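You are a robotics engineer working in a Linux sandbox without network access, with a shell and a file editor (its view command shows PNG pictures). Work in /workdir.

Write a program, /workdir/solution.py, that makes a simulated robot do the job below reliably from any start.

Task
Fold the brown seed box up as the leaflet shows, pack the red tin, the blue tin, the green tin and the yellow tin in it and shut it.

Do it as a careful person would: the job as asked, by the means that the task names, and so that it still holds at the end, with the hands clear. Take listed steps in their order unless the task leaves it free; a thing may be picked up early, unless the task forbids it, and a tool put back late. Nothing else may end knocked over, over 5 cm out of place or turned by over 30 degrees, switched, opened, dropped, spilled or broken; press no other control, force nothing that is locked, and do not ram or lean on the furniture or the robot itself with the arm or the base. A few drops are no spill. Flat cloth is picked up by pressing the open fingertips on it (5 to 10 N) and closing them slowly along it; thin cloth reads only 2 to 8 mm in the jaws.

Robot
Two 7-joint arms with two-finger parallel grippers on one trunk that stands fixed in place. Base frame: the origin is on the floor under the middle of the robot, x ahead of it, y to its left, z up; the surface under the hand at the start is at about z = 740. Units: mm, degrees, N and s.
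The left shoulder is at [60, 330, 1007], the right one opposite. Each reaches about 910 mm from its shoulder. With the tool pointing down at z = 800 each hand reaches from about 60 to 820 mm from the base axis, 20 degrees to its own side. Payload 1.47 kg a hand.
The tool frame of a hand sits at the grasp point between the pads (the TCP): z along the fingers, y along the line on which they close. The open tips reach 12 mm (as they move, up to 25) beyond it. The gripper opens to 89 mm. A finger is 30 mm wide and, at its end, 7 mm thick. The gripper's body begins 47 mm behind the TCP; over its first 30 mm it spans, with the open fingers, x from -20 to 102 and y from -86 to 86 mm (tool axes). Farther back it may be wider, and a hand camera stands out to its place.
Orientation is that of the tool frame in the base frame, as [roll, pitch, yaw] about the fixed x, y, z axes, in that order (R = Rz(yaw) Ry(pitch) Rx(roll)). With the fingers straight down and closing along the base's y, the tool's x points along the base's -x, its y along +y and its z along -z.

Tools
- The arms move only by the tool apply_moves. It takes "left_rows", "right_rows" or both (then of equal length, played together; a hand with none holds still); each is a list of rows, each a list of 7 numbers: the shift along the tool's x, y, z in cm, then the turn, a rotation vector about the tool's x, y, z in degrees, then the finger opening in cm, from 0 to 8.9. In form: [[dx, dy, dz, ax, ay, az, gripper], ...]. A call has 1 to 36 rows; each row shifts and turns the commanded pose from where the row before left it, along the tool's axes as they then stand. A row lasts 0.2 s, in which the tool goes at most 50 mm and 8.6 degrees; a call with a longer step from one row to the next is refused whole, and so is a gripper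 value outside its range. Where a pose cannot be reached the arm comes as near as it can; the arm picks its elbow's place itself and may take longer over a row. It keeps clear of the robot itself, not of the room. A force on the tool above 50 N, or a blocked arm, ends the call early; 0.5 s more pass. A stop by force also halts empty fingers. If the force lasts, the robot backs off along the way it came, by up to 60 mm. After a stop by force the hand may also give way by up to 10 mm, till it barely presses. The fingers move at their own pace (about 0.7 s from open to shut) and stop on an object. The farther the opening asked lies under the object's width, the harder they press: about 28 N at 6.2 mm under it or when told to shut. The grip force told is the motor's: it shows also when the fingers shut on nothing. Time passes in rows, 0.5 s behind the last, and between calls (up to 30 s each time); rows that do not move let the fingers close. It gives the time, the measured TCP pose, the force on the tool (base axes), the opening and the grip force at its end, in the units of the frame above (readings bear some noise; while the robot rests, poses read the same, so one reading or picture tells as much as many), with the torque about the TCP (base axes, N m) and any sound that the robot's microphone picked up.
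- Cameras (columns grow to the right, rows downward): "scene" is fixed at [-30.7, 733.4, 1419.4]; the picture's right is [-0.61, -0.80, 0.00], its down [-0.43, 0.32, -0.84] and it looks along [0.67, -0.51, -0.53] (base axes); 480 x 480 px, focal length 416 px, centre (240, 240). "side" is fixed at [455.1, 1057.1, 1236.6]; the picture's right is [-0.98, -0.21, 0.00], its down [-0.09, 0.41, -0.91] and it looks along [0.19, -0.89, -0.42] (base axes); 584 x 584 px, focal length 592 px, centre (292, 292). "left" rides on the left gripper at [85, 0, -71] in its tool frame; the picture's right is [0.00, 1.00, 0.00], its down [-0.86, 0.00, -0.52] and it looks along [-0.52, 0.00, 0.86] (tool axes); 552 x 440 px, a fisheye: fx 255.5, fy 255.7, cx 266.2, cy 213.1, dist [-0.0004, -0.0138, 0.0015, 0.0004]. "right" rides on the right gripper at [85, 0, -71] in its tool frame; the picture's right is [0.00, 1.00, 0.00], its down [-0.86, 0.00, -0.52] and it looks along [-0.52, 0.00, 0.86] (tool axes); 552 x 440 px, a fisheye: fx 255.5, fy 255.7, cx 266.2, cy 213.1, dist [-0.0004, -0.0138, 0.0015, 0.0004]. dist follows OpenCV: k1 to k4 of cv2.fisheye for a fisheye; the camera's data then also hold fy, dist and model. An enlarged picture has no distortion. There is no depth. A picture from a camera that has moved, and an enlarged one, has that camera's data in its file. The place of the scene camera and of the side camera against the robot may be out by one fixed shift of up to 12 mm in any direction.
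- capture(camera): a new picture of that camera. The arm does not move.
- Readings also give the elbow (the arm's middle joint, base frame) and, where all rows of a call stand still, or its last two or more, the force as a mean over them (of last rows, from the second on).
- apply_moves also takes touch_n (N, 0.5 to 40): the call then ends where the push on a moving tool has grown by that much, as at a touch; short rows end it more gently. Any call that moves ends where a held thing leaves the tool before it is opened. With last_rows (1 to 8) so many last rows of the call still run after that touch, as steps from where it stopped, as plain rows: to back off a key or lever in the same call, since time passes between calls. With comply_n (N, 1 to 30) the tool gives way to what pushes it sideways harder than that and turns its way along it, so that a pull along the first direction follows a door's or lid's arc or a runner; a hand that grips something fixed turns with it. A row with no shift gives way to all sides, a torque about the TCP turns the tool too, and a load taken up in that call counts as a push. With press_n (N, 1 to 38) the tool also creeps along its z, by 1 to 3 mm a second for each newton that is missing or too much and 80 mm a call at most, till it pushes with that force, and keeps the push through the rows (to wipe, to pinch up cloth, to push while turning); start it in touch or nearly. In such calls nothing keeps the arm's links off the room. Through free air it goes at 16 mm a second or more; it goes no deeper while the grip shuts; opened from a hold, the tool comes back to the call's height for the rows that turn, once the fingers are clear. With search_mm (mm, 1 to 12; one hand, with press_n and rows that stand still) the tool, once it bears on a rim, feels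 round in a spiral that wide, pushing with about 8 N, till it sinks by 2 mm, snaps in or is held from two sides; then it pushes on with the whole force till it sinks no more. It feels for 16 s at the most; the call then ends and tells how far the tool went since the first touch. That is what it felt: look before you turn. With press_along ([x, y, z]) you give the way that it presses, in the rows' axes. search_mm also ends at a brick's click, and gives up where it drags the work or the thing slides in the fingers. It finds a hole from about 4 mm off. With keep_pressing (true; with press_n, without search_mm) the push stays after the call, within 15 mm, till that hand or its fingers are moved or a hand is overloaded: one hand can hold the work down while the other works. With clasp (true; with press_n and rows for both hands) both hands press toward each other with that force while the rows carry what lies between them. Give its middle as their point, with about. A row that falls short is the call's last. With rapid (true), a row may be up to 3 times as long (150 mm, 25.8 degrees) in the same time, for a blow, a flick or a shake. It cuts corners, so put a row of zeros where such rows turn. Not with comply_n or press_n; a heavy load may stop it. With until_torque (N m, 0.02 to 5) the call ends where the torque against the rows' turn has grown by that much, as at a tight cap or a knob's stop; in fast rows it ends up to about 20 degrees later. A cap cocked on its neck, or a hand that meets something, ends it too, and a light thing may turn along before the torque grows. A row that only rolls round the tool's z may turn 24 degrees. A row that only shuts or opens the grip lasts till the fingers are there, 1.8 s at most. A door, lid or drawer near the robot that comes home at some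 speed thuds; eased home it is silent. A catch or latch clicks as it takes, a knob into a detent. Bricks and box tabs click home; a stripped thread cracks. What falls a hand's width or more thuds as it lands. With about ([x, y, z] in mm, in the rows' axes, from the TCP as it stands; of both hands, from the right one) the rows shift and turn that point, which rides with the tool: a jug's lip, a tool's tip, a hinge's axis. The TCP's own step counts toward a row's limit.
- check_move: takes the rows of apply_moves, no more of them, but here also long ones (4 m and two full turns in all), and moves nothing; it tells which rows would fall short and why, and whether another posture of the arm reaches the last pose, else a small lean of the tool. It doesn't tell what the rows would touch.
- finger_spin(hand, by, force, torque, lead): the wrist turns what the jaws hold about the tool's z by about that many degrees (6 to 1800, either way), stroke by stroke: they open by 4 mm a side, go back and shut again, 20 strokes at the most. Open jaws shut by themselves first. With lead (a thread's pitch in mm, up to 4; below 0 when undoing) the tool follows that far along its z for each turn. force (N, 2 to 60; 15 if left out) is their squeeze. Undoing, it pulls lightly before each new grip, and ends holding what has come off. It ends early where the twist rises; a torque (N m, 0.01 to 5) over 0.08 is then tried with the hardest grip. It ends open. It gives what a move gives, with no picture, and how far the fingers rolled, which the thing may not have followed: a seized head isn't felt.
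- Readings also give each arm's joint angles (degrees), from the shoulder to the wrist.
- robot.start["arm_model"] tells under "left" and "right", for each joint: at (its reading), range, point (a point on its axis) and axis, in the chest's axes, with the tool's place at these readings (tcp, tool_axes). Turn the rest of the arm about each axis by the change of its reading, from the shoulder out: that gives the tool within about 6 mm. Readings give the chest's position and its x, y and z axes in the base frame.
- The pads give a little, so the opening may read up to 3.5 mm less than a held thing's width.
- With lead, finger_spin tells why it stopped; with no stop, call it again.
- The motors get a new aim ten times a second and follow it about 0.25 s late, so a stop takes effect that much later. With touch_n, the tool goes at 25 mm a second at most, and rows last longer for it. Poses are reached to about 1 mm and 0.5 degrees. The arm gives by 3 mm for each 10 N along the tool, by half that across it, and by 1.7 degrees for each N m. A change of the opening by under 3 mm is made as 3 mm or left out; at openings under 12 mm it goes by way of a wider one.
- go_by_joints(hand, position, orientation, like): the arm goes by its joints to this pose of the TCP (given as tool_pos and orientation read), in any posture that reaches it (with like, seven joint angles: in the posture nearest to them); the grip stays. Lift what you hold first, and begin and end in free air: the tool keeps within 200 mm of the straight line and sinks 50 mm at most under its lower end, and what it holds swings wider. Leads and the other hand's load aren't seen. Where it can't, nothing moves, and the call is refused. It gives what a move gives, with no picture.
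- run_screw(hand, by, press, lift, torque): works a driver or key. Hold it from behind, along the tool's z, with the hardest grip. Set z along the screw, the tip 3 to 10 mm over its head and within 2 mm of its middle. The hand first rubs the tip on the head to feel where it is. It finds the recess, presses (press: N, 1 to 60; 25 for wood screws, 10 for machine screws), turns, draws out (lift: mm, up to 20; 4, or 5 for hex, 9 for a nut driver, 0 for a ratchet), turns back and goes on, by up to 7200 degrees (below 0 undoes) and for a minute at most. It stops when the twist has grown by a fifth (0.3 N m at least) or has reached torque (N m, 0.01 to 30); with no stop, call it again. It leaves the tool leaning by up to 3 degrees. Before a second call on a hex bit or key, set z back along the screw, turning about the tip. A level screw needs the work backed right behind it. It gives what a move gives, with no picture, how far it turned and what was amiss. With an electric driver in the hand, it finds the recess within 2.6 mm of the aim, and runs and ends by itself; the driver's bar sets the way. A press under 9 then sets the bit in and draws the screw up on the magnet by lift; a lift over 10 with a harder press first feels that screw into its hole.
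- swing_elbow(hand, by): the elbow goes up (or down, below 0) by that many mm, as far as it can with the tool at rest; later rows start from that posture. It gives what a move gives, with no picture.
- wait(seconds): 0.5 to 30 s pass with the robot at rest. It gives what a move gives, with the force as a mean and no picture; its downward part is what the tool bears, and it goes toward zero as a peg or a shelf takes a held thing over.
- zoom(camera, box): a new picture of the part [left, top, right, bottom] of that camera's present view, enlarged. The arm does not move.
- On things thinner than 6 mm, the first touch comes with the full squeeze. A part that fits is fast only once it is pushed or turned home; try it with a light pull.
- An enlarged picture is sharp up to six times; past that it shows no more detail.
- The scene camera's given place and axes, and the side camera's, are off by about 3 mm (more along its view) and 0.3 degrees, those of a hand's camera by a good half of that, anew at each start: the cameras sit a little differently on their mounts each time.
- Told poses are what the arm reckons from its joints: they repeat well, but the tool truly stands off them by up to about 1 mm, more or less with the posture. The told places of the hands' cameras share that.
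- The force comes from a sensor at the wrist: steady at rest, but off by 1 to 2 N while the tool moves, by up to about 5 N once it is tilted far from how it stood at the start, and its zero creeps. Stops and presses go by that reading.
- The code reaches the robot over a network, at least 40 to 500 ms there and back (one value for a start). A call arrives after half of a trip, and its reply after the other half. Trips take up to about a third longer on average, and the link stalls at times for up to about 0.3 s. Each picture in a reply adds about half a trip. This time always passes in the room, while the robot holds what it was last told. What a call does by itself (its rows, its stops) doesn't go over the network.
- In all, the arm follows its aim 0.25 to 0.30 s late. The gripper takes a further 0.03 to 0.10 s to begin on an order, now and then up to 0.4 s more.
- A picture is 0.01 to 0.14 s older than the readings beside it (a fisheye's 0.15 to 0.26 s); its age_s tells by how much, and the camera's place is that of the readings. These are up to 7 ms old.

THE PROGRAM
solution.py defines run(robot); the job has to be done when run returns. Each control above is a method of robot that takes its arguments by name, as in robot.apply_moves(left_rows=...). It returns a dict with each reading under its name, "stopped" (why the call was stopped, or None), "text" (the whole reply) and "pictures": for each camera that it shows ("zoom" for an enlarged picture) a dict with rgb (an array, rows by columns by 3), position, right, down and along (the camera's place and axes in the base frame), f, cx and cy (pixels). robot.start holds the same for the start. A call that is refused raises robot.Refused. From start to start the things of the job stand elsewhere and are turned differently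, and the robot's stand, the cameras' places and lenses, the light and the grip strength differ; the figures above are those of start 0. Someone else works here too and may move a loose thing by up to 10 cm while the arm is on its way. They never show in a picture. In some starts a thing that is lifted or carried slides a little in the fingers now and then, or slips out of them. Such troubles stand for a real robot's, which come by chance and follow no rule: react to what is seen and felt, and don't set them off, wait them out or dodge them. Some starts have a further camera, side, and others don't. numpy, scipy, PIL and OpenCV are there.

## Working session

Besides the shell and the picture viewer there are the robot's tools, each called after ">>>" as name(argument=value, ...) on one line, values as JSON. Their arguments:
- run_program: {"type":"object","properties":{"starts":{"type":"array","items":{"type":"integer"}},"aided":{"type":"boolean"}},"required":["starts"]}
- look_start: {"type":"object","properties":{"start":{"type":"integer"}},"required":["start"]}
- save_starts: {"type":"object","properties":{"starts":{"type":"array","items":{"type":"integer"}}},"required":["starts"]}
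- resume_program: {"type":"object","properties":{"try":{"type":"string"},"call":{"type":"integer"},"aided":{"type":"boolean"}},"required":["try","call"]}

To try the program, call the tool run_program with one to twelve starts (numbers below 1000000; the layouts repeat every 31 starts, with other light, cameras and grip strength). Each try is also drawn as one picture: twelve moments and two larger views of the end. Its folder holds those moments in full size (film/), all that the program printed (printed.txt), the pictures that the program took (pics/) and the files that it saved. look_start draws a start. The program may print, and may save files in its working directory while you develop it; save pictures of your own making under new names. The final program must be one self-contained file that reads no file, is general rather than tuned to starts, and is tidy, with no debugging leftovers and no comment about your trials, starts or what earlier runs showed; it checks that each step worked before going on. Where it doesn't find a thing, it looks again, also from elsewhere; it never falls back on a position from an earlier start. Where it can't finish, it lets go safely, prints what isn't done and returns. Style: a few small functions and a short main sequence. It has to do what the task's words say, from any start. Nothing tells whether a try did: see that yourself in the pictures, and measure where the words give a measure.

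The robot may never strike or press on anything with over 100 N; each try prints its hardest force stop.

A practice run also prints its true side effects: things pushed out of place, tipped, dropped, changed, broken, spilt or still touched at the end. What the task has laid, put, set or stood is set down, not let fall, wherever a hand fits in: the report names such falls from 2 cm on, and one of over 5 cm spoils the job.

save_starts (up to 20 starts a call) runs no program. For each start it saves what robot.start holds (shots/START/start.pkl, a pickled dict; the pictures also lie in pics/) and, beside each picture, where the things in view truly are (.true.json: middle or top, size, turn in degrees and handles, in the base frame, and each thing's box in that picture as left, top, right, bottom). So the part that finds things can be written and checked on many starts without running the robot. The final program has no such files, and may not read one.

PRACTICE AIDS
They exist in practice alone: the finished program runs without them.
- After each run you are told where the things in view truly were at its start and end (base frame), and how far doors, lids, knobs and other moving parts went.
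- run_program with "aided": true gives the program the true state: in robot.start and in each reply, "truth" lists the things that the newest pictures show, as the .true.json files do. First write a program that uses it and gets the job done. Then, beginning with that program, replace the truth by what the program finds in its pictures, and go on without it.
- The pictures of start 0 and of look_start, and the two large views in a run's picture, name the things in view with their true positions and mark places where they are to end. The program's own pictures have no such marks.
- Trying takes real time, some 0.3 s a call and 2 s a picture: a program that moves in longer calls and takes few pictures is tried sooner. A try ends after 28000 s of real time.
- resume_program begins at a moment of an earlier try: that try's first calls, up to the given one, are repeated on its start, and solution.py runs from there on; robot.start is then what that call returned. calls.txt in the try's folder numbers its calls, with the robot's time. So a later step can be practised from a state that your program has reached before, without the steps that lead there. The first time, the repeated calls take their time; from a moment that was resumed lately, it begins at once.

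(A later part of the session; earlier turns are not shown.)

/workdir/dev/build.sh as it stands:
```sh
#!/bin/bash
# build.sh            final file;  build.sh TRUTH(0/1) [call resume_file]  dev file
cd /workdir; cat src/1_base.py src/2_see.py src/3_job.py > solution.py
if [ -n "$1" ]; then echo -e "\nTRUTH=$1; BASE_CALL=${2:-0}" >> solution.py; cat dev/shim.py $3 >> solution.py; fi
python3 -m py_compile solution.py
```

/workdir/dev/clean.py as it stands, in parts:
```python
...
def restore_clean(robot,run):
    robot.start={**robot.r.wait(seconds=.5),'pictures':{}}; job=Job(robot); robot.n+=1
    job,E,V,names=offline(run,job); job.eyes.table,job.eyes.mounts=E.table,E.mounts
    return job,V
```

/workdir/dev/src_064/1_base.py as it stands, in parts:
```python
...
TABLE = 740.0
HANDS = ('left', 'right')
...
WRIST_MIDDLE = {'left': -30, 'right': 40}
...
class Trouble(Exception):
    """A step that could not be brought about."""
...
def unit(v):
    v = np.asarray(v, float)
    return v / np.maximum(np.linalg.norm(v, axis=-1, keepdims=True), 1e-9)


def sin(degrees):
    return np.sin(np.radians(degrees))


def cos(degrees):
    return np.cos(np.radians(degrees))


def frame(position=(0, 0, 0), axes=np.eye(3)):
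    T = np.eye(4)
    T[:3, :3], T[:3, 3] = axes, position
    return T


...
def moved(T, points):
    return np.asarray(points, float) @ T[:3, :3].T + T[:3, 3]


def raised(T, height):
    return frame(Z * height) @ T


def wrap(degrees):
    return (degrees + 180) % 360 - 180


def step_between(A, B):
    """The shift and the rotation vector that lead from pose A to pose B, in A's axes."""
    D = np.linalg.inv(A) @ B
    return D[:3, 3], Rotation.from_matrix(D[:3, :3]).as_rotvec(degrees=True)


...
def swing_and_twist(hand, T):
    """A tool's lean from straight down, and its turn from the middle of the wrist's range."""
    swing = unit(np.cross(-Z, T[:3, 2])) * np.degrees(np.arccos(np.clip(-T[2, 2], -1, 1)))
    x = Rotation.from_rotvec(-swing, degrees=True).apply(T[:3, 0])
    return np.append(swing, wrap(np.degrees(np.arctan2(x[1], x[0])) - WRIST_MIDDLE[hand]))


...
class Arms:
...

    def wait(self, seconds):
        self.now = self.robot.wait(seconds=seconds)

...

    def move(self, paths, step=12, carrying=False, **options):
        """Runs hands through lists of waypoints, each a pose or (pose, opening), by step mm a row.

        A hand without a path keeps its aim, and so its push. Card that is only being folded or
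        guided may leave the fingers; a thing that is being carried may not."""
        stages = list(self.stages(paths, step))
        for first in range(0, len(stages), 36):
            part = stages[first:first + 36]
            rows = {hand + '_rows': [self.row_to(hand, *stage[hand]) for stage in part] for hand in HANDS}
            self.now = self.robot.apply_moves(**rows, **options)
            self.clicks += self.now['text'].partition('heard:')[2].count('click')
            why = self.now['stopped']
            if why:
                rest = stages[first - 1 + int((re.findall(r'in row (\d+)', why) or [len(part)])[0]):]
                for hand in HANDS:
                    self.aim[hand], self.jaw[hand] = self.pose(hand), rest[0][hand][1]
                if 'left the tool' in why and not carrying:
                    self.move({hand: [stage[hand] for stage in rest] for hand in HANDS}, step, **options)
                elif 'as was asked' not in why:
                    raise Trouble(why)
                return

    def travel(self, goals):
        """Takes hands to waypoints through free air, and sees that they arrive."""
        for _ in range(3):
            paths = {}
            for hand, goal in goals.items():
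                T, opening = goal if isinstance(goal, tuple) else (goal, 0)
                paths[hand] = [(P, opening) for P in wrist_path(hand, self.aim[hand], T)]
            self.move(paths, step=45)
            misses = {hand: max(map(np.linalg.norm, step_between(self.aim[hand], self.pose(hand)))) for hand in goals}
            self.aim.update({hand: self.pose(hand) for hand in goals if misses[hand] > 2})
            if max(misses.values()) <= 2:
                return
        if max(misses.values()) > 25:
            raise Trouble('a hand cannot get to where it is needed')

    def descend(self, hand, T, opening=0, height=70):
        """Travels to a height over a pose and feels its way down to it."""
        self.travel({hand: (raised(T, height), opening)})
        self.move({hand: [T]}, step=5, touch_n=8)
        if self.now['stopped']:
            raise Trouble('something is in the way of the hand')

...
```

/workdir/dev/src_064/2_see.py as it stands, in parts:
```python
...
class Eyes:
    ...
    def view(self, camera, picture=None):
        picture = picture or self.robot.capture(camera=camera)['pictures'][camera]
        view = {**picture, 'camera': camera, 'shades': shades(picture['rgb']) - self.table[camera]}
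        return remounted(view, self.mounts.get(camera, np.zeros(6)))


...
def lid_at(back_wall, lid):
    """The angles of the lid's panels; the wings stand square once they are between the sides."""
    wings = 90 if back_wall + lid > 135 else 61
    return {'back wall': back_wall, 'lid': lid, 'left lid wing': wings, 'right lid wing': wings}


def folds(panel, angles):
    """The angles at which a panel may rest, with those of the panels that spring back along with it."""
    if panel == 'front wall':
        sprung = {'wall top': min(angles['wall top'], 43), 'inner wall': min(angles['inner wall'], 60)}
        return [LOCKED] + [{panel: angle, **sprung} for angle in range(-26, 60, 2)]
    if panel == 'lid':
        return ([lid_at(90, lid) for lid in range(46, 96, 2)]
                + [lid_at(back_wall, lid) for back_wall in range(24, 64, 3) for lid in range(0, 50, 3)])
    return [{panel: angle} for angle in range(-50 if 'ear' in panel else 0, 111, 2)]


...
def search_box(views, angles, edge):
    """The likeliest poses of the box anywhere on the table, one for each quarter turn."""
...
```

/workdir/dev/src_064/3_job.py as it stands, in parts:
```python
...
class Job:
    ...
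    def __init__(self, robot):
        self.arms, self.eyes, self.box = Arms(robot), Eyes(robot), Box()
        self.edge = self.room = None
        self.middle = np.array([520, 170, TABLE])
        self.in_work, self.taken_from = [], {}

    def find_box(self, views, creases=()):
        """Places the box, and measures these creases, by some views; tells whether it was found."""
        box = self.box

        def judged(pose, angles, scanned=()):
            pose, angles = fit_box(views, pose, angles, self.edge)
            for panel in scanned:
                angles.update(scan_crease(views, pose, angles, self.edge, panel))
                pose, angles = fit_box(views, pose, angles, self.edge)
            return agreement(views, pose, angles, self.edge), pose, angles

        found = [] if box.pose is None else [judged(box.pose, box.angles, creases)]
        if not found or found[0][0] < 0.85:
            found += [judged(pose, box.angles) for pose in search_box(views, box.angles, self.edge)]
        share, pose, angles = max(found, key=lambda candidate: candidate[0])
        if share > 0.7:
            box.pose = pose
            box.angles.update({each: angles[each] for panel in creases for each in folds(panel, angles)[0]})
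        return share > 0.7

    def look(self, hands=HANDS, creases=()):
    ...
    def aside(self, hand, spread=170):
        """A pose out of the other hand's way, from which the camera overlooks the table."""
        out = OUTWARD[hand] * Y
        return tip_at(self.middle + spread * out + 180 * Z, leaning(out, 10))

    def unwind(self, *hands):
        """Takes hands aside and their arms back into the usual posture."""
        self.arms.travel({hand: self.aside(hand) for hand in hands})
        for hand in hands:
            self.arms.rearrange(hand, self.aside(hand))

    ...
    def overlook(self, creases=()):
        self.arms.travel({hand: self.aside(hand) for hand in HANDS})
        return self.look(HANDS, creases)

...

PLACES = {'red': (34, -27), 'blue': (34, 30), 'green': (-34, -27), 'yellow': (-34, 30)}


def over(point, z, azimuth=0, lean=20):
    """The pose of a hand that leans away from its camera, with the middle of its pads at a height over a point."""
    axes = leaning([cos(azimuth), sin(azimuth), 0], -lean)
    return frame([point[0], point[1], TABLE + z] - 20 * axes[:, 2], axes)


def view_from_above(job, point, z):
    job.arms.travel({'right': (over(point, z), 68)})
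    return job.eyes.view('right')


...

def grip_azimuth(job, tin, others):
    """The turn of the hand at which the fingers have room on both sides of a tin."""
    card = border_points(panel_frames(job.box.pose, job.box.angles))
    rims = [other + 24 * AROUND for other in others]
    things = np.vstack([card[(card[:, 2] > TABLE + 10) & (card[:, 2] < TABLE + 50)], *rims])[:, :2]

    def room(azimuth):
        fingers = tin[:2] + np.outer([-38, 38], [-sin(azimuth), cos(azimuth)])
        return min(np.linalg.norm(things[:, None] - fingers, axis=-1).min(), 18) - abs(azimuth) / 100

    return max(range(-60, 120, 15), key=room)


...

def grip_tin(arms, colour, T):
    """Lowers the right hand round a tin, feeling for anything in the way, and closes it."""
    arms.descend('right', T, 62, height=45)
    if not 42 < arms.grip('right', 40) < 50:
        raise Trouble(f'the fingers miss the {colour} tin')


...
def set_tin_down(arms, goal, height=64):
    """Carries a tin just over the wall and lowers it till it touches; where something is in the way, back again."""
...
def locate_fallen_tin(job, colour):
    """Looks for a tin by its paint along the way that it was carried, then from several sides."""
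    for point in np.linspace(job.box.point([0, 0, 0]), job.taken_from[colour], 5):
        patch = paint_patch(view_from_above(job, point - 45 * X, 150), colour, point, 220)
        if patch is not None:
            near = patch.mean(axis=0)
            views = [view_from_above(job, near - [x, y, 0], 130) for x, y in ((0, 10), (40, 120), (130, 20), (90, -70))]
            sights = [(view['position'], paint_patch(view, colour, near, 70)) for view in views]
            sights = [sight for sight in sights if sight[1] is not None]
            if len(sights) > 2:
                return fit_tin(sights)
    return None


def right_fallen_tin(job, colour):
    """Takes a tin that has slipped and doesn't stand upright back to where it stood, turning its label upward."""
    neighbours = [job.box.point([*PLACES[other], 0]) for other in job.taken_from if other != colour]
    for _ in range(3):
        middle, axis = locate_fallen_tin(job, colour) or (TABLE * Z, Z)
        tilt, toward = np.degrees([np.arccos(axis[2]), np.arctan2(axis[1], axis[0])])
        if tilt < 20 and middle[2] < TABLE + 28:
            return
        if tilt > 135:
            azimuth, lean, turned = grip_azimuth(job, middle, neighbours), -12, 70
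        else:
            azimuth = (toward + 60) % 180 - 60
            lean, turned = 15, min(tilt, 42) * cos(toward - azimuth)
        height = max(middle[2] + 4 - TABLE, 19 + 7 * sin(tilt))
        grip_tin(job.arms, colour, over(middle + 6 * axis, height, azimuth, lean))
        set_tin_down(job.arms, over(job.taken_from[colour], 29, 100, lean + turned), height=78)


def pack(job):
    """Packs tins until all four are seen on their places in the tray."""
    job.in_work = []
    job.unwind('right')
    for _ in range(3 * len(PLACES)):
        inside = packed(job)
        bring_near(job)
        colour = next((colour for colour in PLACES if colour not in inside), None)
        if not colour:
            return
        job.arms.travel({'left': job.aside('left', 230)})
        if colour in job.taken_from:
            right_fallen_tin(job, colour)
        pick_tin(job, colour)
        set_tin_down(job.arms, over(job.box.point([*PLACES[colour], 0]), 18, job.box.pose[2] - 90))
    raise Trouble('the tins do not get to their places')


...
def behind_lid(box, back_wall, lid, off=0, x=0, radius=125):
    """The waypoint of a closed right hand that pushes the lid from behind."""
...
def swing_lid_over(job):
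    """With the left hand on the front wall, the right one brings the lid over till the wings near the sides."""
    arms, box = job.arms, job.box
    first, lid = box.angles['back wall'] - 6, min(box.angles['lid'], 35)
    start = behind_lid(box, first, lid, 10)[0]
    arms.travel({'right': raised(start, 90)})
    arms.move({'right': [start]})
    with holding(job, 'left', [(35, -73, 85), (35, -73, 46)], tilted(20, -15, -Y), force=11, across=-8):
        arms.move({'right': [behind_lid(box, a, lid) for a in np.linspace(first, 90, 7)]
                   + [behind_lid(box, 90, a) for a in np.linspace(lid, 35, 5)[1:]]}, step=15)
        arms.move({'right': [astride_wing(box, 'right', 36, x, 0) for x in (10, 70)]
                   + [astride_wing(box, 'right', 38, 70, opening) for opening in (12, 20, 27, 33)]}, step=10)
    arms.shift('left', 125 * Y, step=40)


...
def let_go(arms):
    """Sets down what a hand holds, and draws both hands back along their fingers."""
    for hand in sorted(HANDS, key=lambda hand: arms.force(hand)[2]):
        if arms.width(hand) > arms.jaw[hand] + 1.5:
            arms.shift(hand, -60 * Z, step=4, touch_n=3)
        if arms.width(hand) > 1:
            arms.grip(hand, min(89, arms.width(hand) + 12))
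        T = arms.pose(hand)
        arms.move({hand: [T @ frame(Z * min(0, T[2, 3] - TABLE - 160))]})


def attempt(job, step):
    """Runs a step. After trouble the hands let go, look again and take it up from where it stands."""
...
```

```bash
cd /workdir && python3 - <<'E'
def sub(p,a,b,n=1):
    s=open(p).read(); assert s.count(a)==n,(p,a,s.count(a)); open(p,'w').write(s.replace(a,b))
B,V,J='src/1_base.py','src/2_see.py','src/3_job.py'
sub(B,"""    def wait(self, seconds):""","""    def miss(self, hand):
        return max(map(np.linalg.norm, step_between(self.aim[hand], self.pose(hand))))

    def wait(self, seconds):""")
sub(B,"def move(self, paths, step=12, carrying=False, **options):","def move(self, paths, step=12, carrying=False, slack=10, **options):")
sub(B,"""        A hand without a path keeps its aim, and so its push. Card that is only being folded or
        guided may leave the fingers; a thing that is being carried may not.\"\"\"""",
"""        A hand without a path keeps its aim, and so its push. An arm may fall short by slack mm. Card
        that is only being folded or guided may leave the fingers; a thing that is being carried may not.\"\"\"""")
sub(B,"""                    raise Trouble(why)
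                return
""","""                    raise Trouble(why)
                return
            if any(f'{hand} hand out of reach' in self.now['text'] and self.miss(hand) > slack for hand in HANDS):
                self.aim = {hand: self.pose(hand) for hand in HANDS}
                raise Trouble('a hand falls short of its path')
""")
sub(B,"""            self.move(paths, step=45)
            misses = {hand: max(map(np.linalg.norm, step_between(self.aim[hand], self.pose(hand)))) for hand in goals}
""","""            self.move(paths, step=45, slack=np.inf)
            misses = {hand: self.miss(hand) for hand in goals}
""")
sub(J,"arms.move({hand: [T @ frame(Z * min(0, T[2, 3] - TABLE - 160))]})","arms.move({hand: [T @ frame(Z * min(0, T[2, 3] - TABLE - 160))]}, slack=np.inf)")
# both arms unwound
sub(J,'''    def unwind(self, *hands):
        """Takes hands aside and their arms back into the usual posture."""
        self.arms.travel({hand: self.aside(hand) for hand in hands})
        for hand in hands:
''','''    def unwind(self):
        """Takes the hands aside and the arms back into the usual posture."""
        self.arms.travel({hand: self.aside(hand) for hand in HANDS})
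        for hand in HANDS:
''')
sub(J,"job.unwind('right')","job.unwind()",2)
# approach behind the lid
sub(J,"""    first, lid = box.angles['back wall'] - 6, min(box.angles['lid'], 35)
    start = behind_lid(box, first, lid, 10)[0]
    arms.travel({'right': raised(start, 90)})
    arms.move({'right': [start]})
""","""    first, lid = box.angles['back wall'] - 6, min(box.angles['lid'], 35)
    arms.descend('right', frame(-25 * X) @ behind_lid(box, first, lid, 10)[0], height=160)
""")
sub(V,"for back_wall in range(24, 64, 3)","for back_wall in range(21, 64, 3)")
# search in the last seen shape too
sub(J,"""        self.in_work, self.taken_from = [], {}
""","""        self.in_work, self.taken_from, self.angles_seen = [], {}, dict(self.box.angles)
""")
sub(J,"""        found = [] if box.pose is None else [judged(box.pose, box.angles, creases)]
        if not found or found[0][0] < 0.85:
            found += [judged(pose, box.angles) for pose in search_box(views, box.angles, self.edge)]
        share, pose, angles = max(found, key=lambda candidate: candidate[0])
        if share > 0.7:
            box.pose = pose
            box.angles.update({each: angles[each] for panel in creases for each in folds(panel, angles)[0]})
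        return share > 0.7
""","""        def best(*candidates):
            return max(candidates, key=lambda candidate: candidate[0])

        def searched(angles):
            return best(*(judged(pose, angles) for pose in search_box(views, angles, self.edge)))

        found = searched(box.angles) if box.pose is None else judged(box.pose, box.angles, creases)
        if found[0] < 0.85:
            found = best(found, searched(box.angles))
        if found[0] < 0.78 and creases:
            found = best(found, *(judged(*near[1:], creases) for near in (found, searched(self.angles_seen))))
        share, pose, angles = found
        if share > 0.7:
            box.pose = pose
            box.angles.update({each: angles[each] for panel in creases for each in folds(panel, angles)[0]})
            self.angles_seen = dict(box.angles)
        return share > 0.7
""")
# reach
sub(J,"""PLACES = {'red': (34, -27), 'blue': (34, 30), 'green': (-34, -27), 'yellow': (-34, 30)}
""","""PLACES = {'red': (34, -27), 'blue': (34, 30), 'green': (-34, -27), 'yellow': (-34, 30)}
RIGHT_SHOULDER = np.array([60, -330, 1007])


def overreach(T):
    \"\"\"The shift by which the wrist lies beyond the right arm's reach at this tool pose.\"\"\"
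    arm = moved(T, -247 * Z) - RIGHT_SHOULDER
    return unit(arm) * max(0, np.linalg.norm(arm) - 685)
""")
sub(J,"""    job.arms.travel({'right': (over(point, z), 68)})
    return job.eyes.view('right')
""","""    T = over(point, z)
    job.arms.travel({'right': (frame(-overreach(T)) @ T, 68)})
    return job.eyes.view('right')
""")
sub(J,'''def grip_azimuth(job, tin, others):
    """The turn of the hand at which the fingers have room on both sides of a tin."""''','''def grip_azimuth(job, tin, others, lean=20):
    """The turn of the hand at which it reaches a tin and the fingers have room on both sides of it."""''')
sub(J,"""    return max(range(-60, 120, 15), key=room)
""","""    return max(range(-60, 120, 15), key=lambda a: room(a) - np.linalg.norm(overreach(over(tin, 20, a, lean))) / 4)
""")
sub(J,'''def grip_tin(arms, colour, T):
    """Lowers the right hand round a tin, feeling for anything in the way, and closes it."""
    arms.descend('right', T, 62, height=45)
    if not 42 < arms.grip('right', 40) < 50:
''','''def grip_tin(arms, colour, T, widths=(42, 50)):
    """Lowers the right hand round a tin, feeling for anything in the way, and closes it."""
    arms.descend('right', T, 62, height=45)
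    if not widths[0] < arms.grip('right', widths[0] - 2) < widths[1]:
''')
sub(J,'''    """Looks for a tin by its paint along the way that it was carried, then from several sides."""
    for point in np.linspace(job.box.point([0, 0, 0]), job.taken_from[colour], 5):
''','''    """Looks for a tin by its paint along the way that it was carried and round it, then from several sides."""
    way = np.linspace(job.box.point([0, 0, 0]), job.taken_from[colour], 5)
    for point in (*way, *(way[::-2] + 170 * X), way[0] + [60, 90, 0], way[3] - 110 * X):
''')
s=open(J).read(); a=s.index('def right_fallen_tin'); b=s.index('def pack(job)')
s=s[:a]+'''def fetch_tin(job, colour, middle):
    """Brings a far tin back as it lies, with the hand leaning toward its shoulder as far as it must."""
    azimuth, height = bearing(middle - RIGHT_SHOULDER), max(middle[2] + 4 - TABLE, 19)
    lean = next((lean for lean in range(20, 50, 5) if not overreach(over(middle, height, azimuth, lean)).any()), 50)
    grip_tin(job.arms, colour, over(middle, height, azimuth, lean), widths=(20, 54))
    set_tin_down(job.arms, over(job.taken_from[colour], height + 4, azimuth, lean), height=78)


def right_fallen_tin(job, colour):
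    """Takes a tin that has slipped back to where it stood, label upward, unless it stands upright and in reach."""
    neighbours = [job.box.point([*PLACES[other], 0]) for other in job.taken_from if other != colour]
    for _ in range(4):
        middle, axis = locate_fallen_tin(job, colour) or (job.middle, Z)
        tilt = np.degrees(np.arccos(axis[2]))
        if tilt < 20 and middle[2] < TABLE + 28 and not overreach(over(middle, 20, 30)).any():
            return
        if tilt > 135:
            azimuth, lean, turned = grip_azimuth(job, middle, neighbours, -12), -12, 70
        else:
            azimuth = (bearing(axis) + 60) % 180 - 60
            lean, turned = 15, min(tilt, 42) * cos(bearing(axis) - azimuth)
        grip = over(middle + 6 * axis, max(middle[2] + 4 - TABLE, 19 + 7 * sin(tilt)), azimuth, lean)
        if np.linalg.norm(overreach(grip)) > 12:
            fetch_tin(job, colour, middle)
        else:
            grip_tin(job.arms, colour, grip)
            set_tin_down(job.arms, over(job.taken_from[colour], 29, 100, lean + turned), height=78)


'''+s[b:]
open(J,'w').write(s)
sub(B,"""def step_between(A, B):""","""def bearing(v):
    return np.degrees(np.arctan2(v[1], v[0]))


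def step_between(A, B):""")
sub(B,"wrap(np.degrees(np.arctan2(x[1], x[0])) - WRIST_MIDDLE[hand])","wrap(bearing(x) - WRIST_MIDDLE[hand])")
E
dev/build.sh; awk 'length>121{print FNR": "length}' solution.py
cat > dev/r6.py <<'E'
def resume(robot):
    job,V=restore_clean(robot,'064_start511')
    job.find_box(V('394_left','395_right'),['back wall'])
    for pair in (('415_left','416_right'),('419_left','420_right'),('433_left','434_right')):
        job.box.pose=np.array([534,172,90.]); job.box.angles.update(lid_at(90,62)); job.find_box(V(*pair),['lid']); print(job.box.pose,job.box.angles['back wall'])
    let_go(job.arms)
    print('RESULT',attempt(job,shut))
E
cat > dev/r7.py <<'E'
def resume(robot):
    job,V=restore_clean(robot,'064_start314')
    job.taken_from['red']=np.array([645,-122,770.])
    job.overlook()
    print('RESULT',attempt(job,pack),attempt(job,shut))
E
awk '$4=="go_by_joints"{printf $1" "}' runs/064_start314/calls.txt
dev/build.sh 1 370 "dev/clean.py dev/r6.py"
```

```text
4 5 279 307 308 314 339 340 346 370 371 377 401 402 408 436 437 443 
```

>>> resume_program(try="064_start511", call=370, aided=true)

```text
start 511: the program ran to its end; ended at 880 s after 55 calls; force stops 0; side effects: none; picture: runs/067_start511/film.png
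truly, at the start (base frame, mm): brown seed box middle [479.0, 218.0, 741.0], turned 27.0 degrees; tin middle [540.0, -190.0, 758.0], turned -68.0 degrees; brown seed box inside top [478.0, 219.0, 743.0], turned 27.0 degrees; tin middle [588.0, -260.0, 758.0], turned -59.0 degrees; tin middle [610.0, -143.0, 758.0], turned -50.0 degrees; tin middle [657.0, -213.0, 758.0], turned -41.0 degrees; brown seed box left front ear middle [432.0, 82.0, 741.0], turned to -0.0 degrees (shut 90.0, open 0.0); brown seed box left side middle [387.0, 171.0, 741.0], turned to 0.0 degrees (shut 90.0, open 0.0); brown seed box front wall middle [523.0, 130.0, 741.0], turned to -0.0 degrees (shut 90.0, open 0.0); brown seed box wall top middle [535.0, 108.0, 741.0], turned to -0.0 degrees (shut 90.0, open 0.0); brown seed box inner wall middle [546.0, 86.0, 741.0], turned to 0.0 degrees (shut 90.0, open 0.0); tin board middle [599.0, -201.0, 745.0], turned -56.0 degrees; brown seed box left back ear middle [343.0, 259.0, 741.0], turned to 0.0 degrees (shut 90.0, open 0.0); brown seed box back wall middle [435.0, 306.0, 741.0], turned to -0.0 degrees (shut 90.0, open 0.0); brown seed box right front ear middle [616.0, 175.0, 741.0], turned to -0.0 degrees (shut 90.0, open 0.0); brown seed box right side middle [571.0, 264.0, 741.0], turned to 0.0 degrees (shut 90.0, open 0.0)
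truly, at the end (base frame, mm): brown seed box middle [535.0, 168.0, 741.0], turned 91.0 degrees; tin middle [563.0, 203.0, 755.0], turned -67.0 degrees; tin middle [511.0, 198.0, 755.0], turned -57.0 degrees; tin middle [566.0, 136.0, 755.0], turned -48.0 degrees; tin middle [508.0, 134.0, 755.0], turned -39.0 degrees; brown seed box left lid wing middle [535.0, 91.0, 767.0], turned to 87.8 degrees (shut 90.0, open 0.0); brown seed box right lid wing middle [533.0, 246.0, 767.0], turned to 87.5 degrees (shut 90.0, open 0.0); brown seed box left side middle [537.0, 87.0, 763.0], turned to 91.5 degrees (shut 90.0, open 0.0); brown seed box right side middle [534.0, 250.0, 763.0], turned to 89.8 degrees (shut 90.0, open 0.0); brown seed box left back ear middle [466.0, 111.0, 762.0], turned to 95.6 degrees (shut 90.0, open 0.0); brown seed box right back ear middle [463.0, 225.0, 763.0], turned to 93.1 degrees (shut 90.0, open 0.0); brown seed box lid middle [531.0, 168.0, 784.0], turned to 89.9 degrees (shut 90.0, open 0.0); brown seed box wall top middle [609.0, 169.0, 785.0], turned to 83.3 degrees (shut 90.0, open 0.0); brown seed box lid flap middle [602.0, 169.0, 766.0], turned to 90.5 degrees (shut 90.0, open 0.0); brown seed box back wall middle [459.0, 167.0, 763.0], turned to 90.7 degrees (shut 90.0, open 0.0); brown seed box inner wall middle [605.0, 169.0, 764.0], turned to 95.6 degrees (shut 90.0, open 0.0)
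truly, parts that move: brown seed box left front ear turns from 90 (shut) to 0 (open) degrees: -0 at the start, -0 to 89.6 on the way, 89.6 at the end; brown seed box left side turns from 90 (shut) to 0 (open) degrees: 0 at the start, 0 to 91.7 on the way, 91.5 at the end; brown seed box front wall turns from 90 (shut) to 0 (open) degrees: -0 at the start, -0 to 90.6 on the way, 89.4 at the end; brown seed box wall top turns from 90 (shut) to 0 (open) degrees: -0 at the start, -0 to 83.3 on the way, 83.3 at the end; brown seed box inner wall turns from 90 (shut) to 0 (open) degrees: 0 at the start, 0 to 96.3 on the way, 95.6 at the end; brown seed box left back ear turns from 90 (shut) to 0 (open) degrees: 0 at the start, 0 to 95.6 on the way, 95.6 at the end; brown seed box back wall turns from 90 (shut) to 0 (open) degrees: -0 at the start, -0 to 90.7 on the way, 90.7 at the end; brown seed box right front ear turns from 90 (shut) to 0 (open) degrees: -0 at the start, -0 to 90 on the way, 89.5 at the end
```

```bash
cd /workdir && dev/build.sh; grep -v '^\.' runs/067_start511/log.txt | cut -c1-170
```

```text
   see371 0.96 err -47.9,-4.6,-9.1 BW~31 
   see371 0.31 0.33 0.14 0.21 0.28 0.08 0.31 0.13 0.95 0.34 0.95 err -1.3,-2.2,-0.7 LID~3 
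[580.7 174.8  98.3] 23.50711146710837
   see371 0.28 0.32 0.27 0.32 0.44 0.24 0.29 0.44 0.95 0.62 0.94 err -0.0,0.9,-0.5 LID~-0 
[582.  177.9  98.5] 25.462157203108987
   see371 0.34 0.44 0.18 0.22 0.20 0.13 0.17 0.23 0.98 0.66 0.98 err -0.2,-0.7,-0.4 LID~-0 
[581.8 176.3  98.6] 25.54791879726652
372 t766 grip<let_go lw44.8 rw32.8 LW=58 FL=88 RS=91 RBE=93 LID=-2 RW=62 WT=83 BW=27 IW=96 FW=89 box=582,177,741,99,0
373 t767 let_go LBE=96
374 t768 grip<let_go rw44.8 
375 t771 let_go 
376 t775 travel<unwind LS=92
377 t778 rearrange 
378 t782 rearrange 
   see382 0.95 err 1.4,-0.2,-0.3 
384 t789 carry lF-4,2,19 
385 t791 grip<carry lF0,1,11 lw2.8 box=581,177,741,99,0
386 t796 carry lF-3,1,12 box=532,171,741,91,0
387 t798 grip<carry lw30.0 box=532,171,741,90,0
   see392 0.96 err 1.7,-0.2,0.4 
394 t818 descend FL=101 BW=24 box=533,171,741,90,0
395 t820 travel<holding box=534,171,741,90,0
396 t822 holding lF-1,0,8 
400 t826 shift<press lF0,0,10 FL=99
401 t833 swing_lid_over lF2,-1,9 FL=88 LID=34 BW=91
402 t837 swing_lid_over lF2,-1,9 rw32.8 LW=62 LID=37 box=534,171,741,91,0
403 t839 holding 
405 t842 travel<guide_wings_in lw32.8 box=534,170,741,91,0
406 t844 guide_wings_in 
407 t846 both lF1,2,0 lw33.5 rF-1,-4,1 LW=100 RW=89 box=535,169,741,91,0
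408 t849 both rF0,-2,2 LID=63 RW=92
409 t852 both lw32.8 rw32.5 LW=90 RW=87 box=535,168,741,91,0
   see412 0.92 err -2.4,2.0,-0.3 LID~61 
415 t861 tuck_flap_in 
416 t862 tuck_flap_in LID=67 box=536,168,741,91,0
417 t864 tuck_flap_in FL=104
418 t866 tuck_flap_in lF2,-1,-1 rF-2,-1,4 FL=113 LID=76
419 t869 tuck_flap_in rF0,0,3 FL=96 LID=78
420 t872 tuck_flap_in LW=88 FL=91 LID=90 box=535,168,741,91,0
421 t873 tuck_flap_in 
   see425 0.97 err 1.4,0.3,-0.1 LID~90 
RESULT True
real 262
```

```bash
cd /workdir && cat dev/r7.py && cat dev/build.sh && wc -l src/*.py
```

```text
def resume(robot):
    job,V=restore_clean(robot,'064_start314')
    job.taken_from['red']=np.array([645,-122,770.])
    job.overlook()
    print('RESULT',attempt(job,pack),attempt(job,shut))
#!/bin/bash
# build.sh            final file;  build.sh TRUTH(0/1) [call resume_file]  dev file
cd /workdir; cat src/1_base.py src/2_see.py src/3_job.py > solution.py
if [ -n "$1" ]; then echo -e "\nTRUTH=$1; BASE_CALL=${2:-0}" >> solution.py; cat dev/shim.py $3 >> solution.py; fi
python3 -m py_compile solution.py
  227 src/1_base.py
  405 src/2_see.py
  833 src/3_job.py
 1465 total
```

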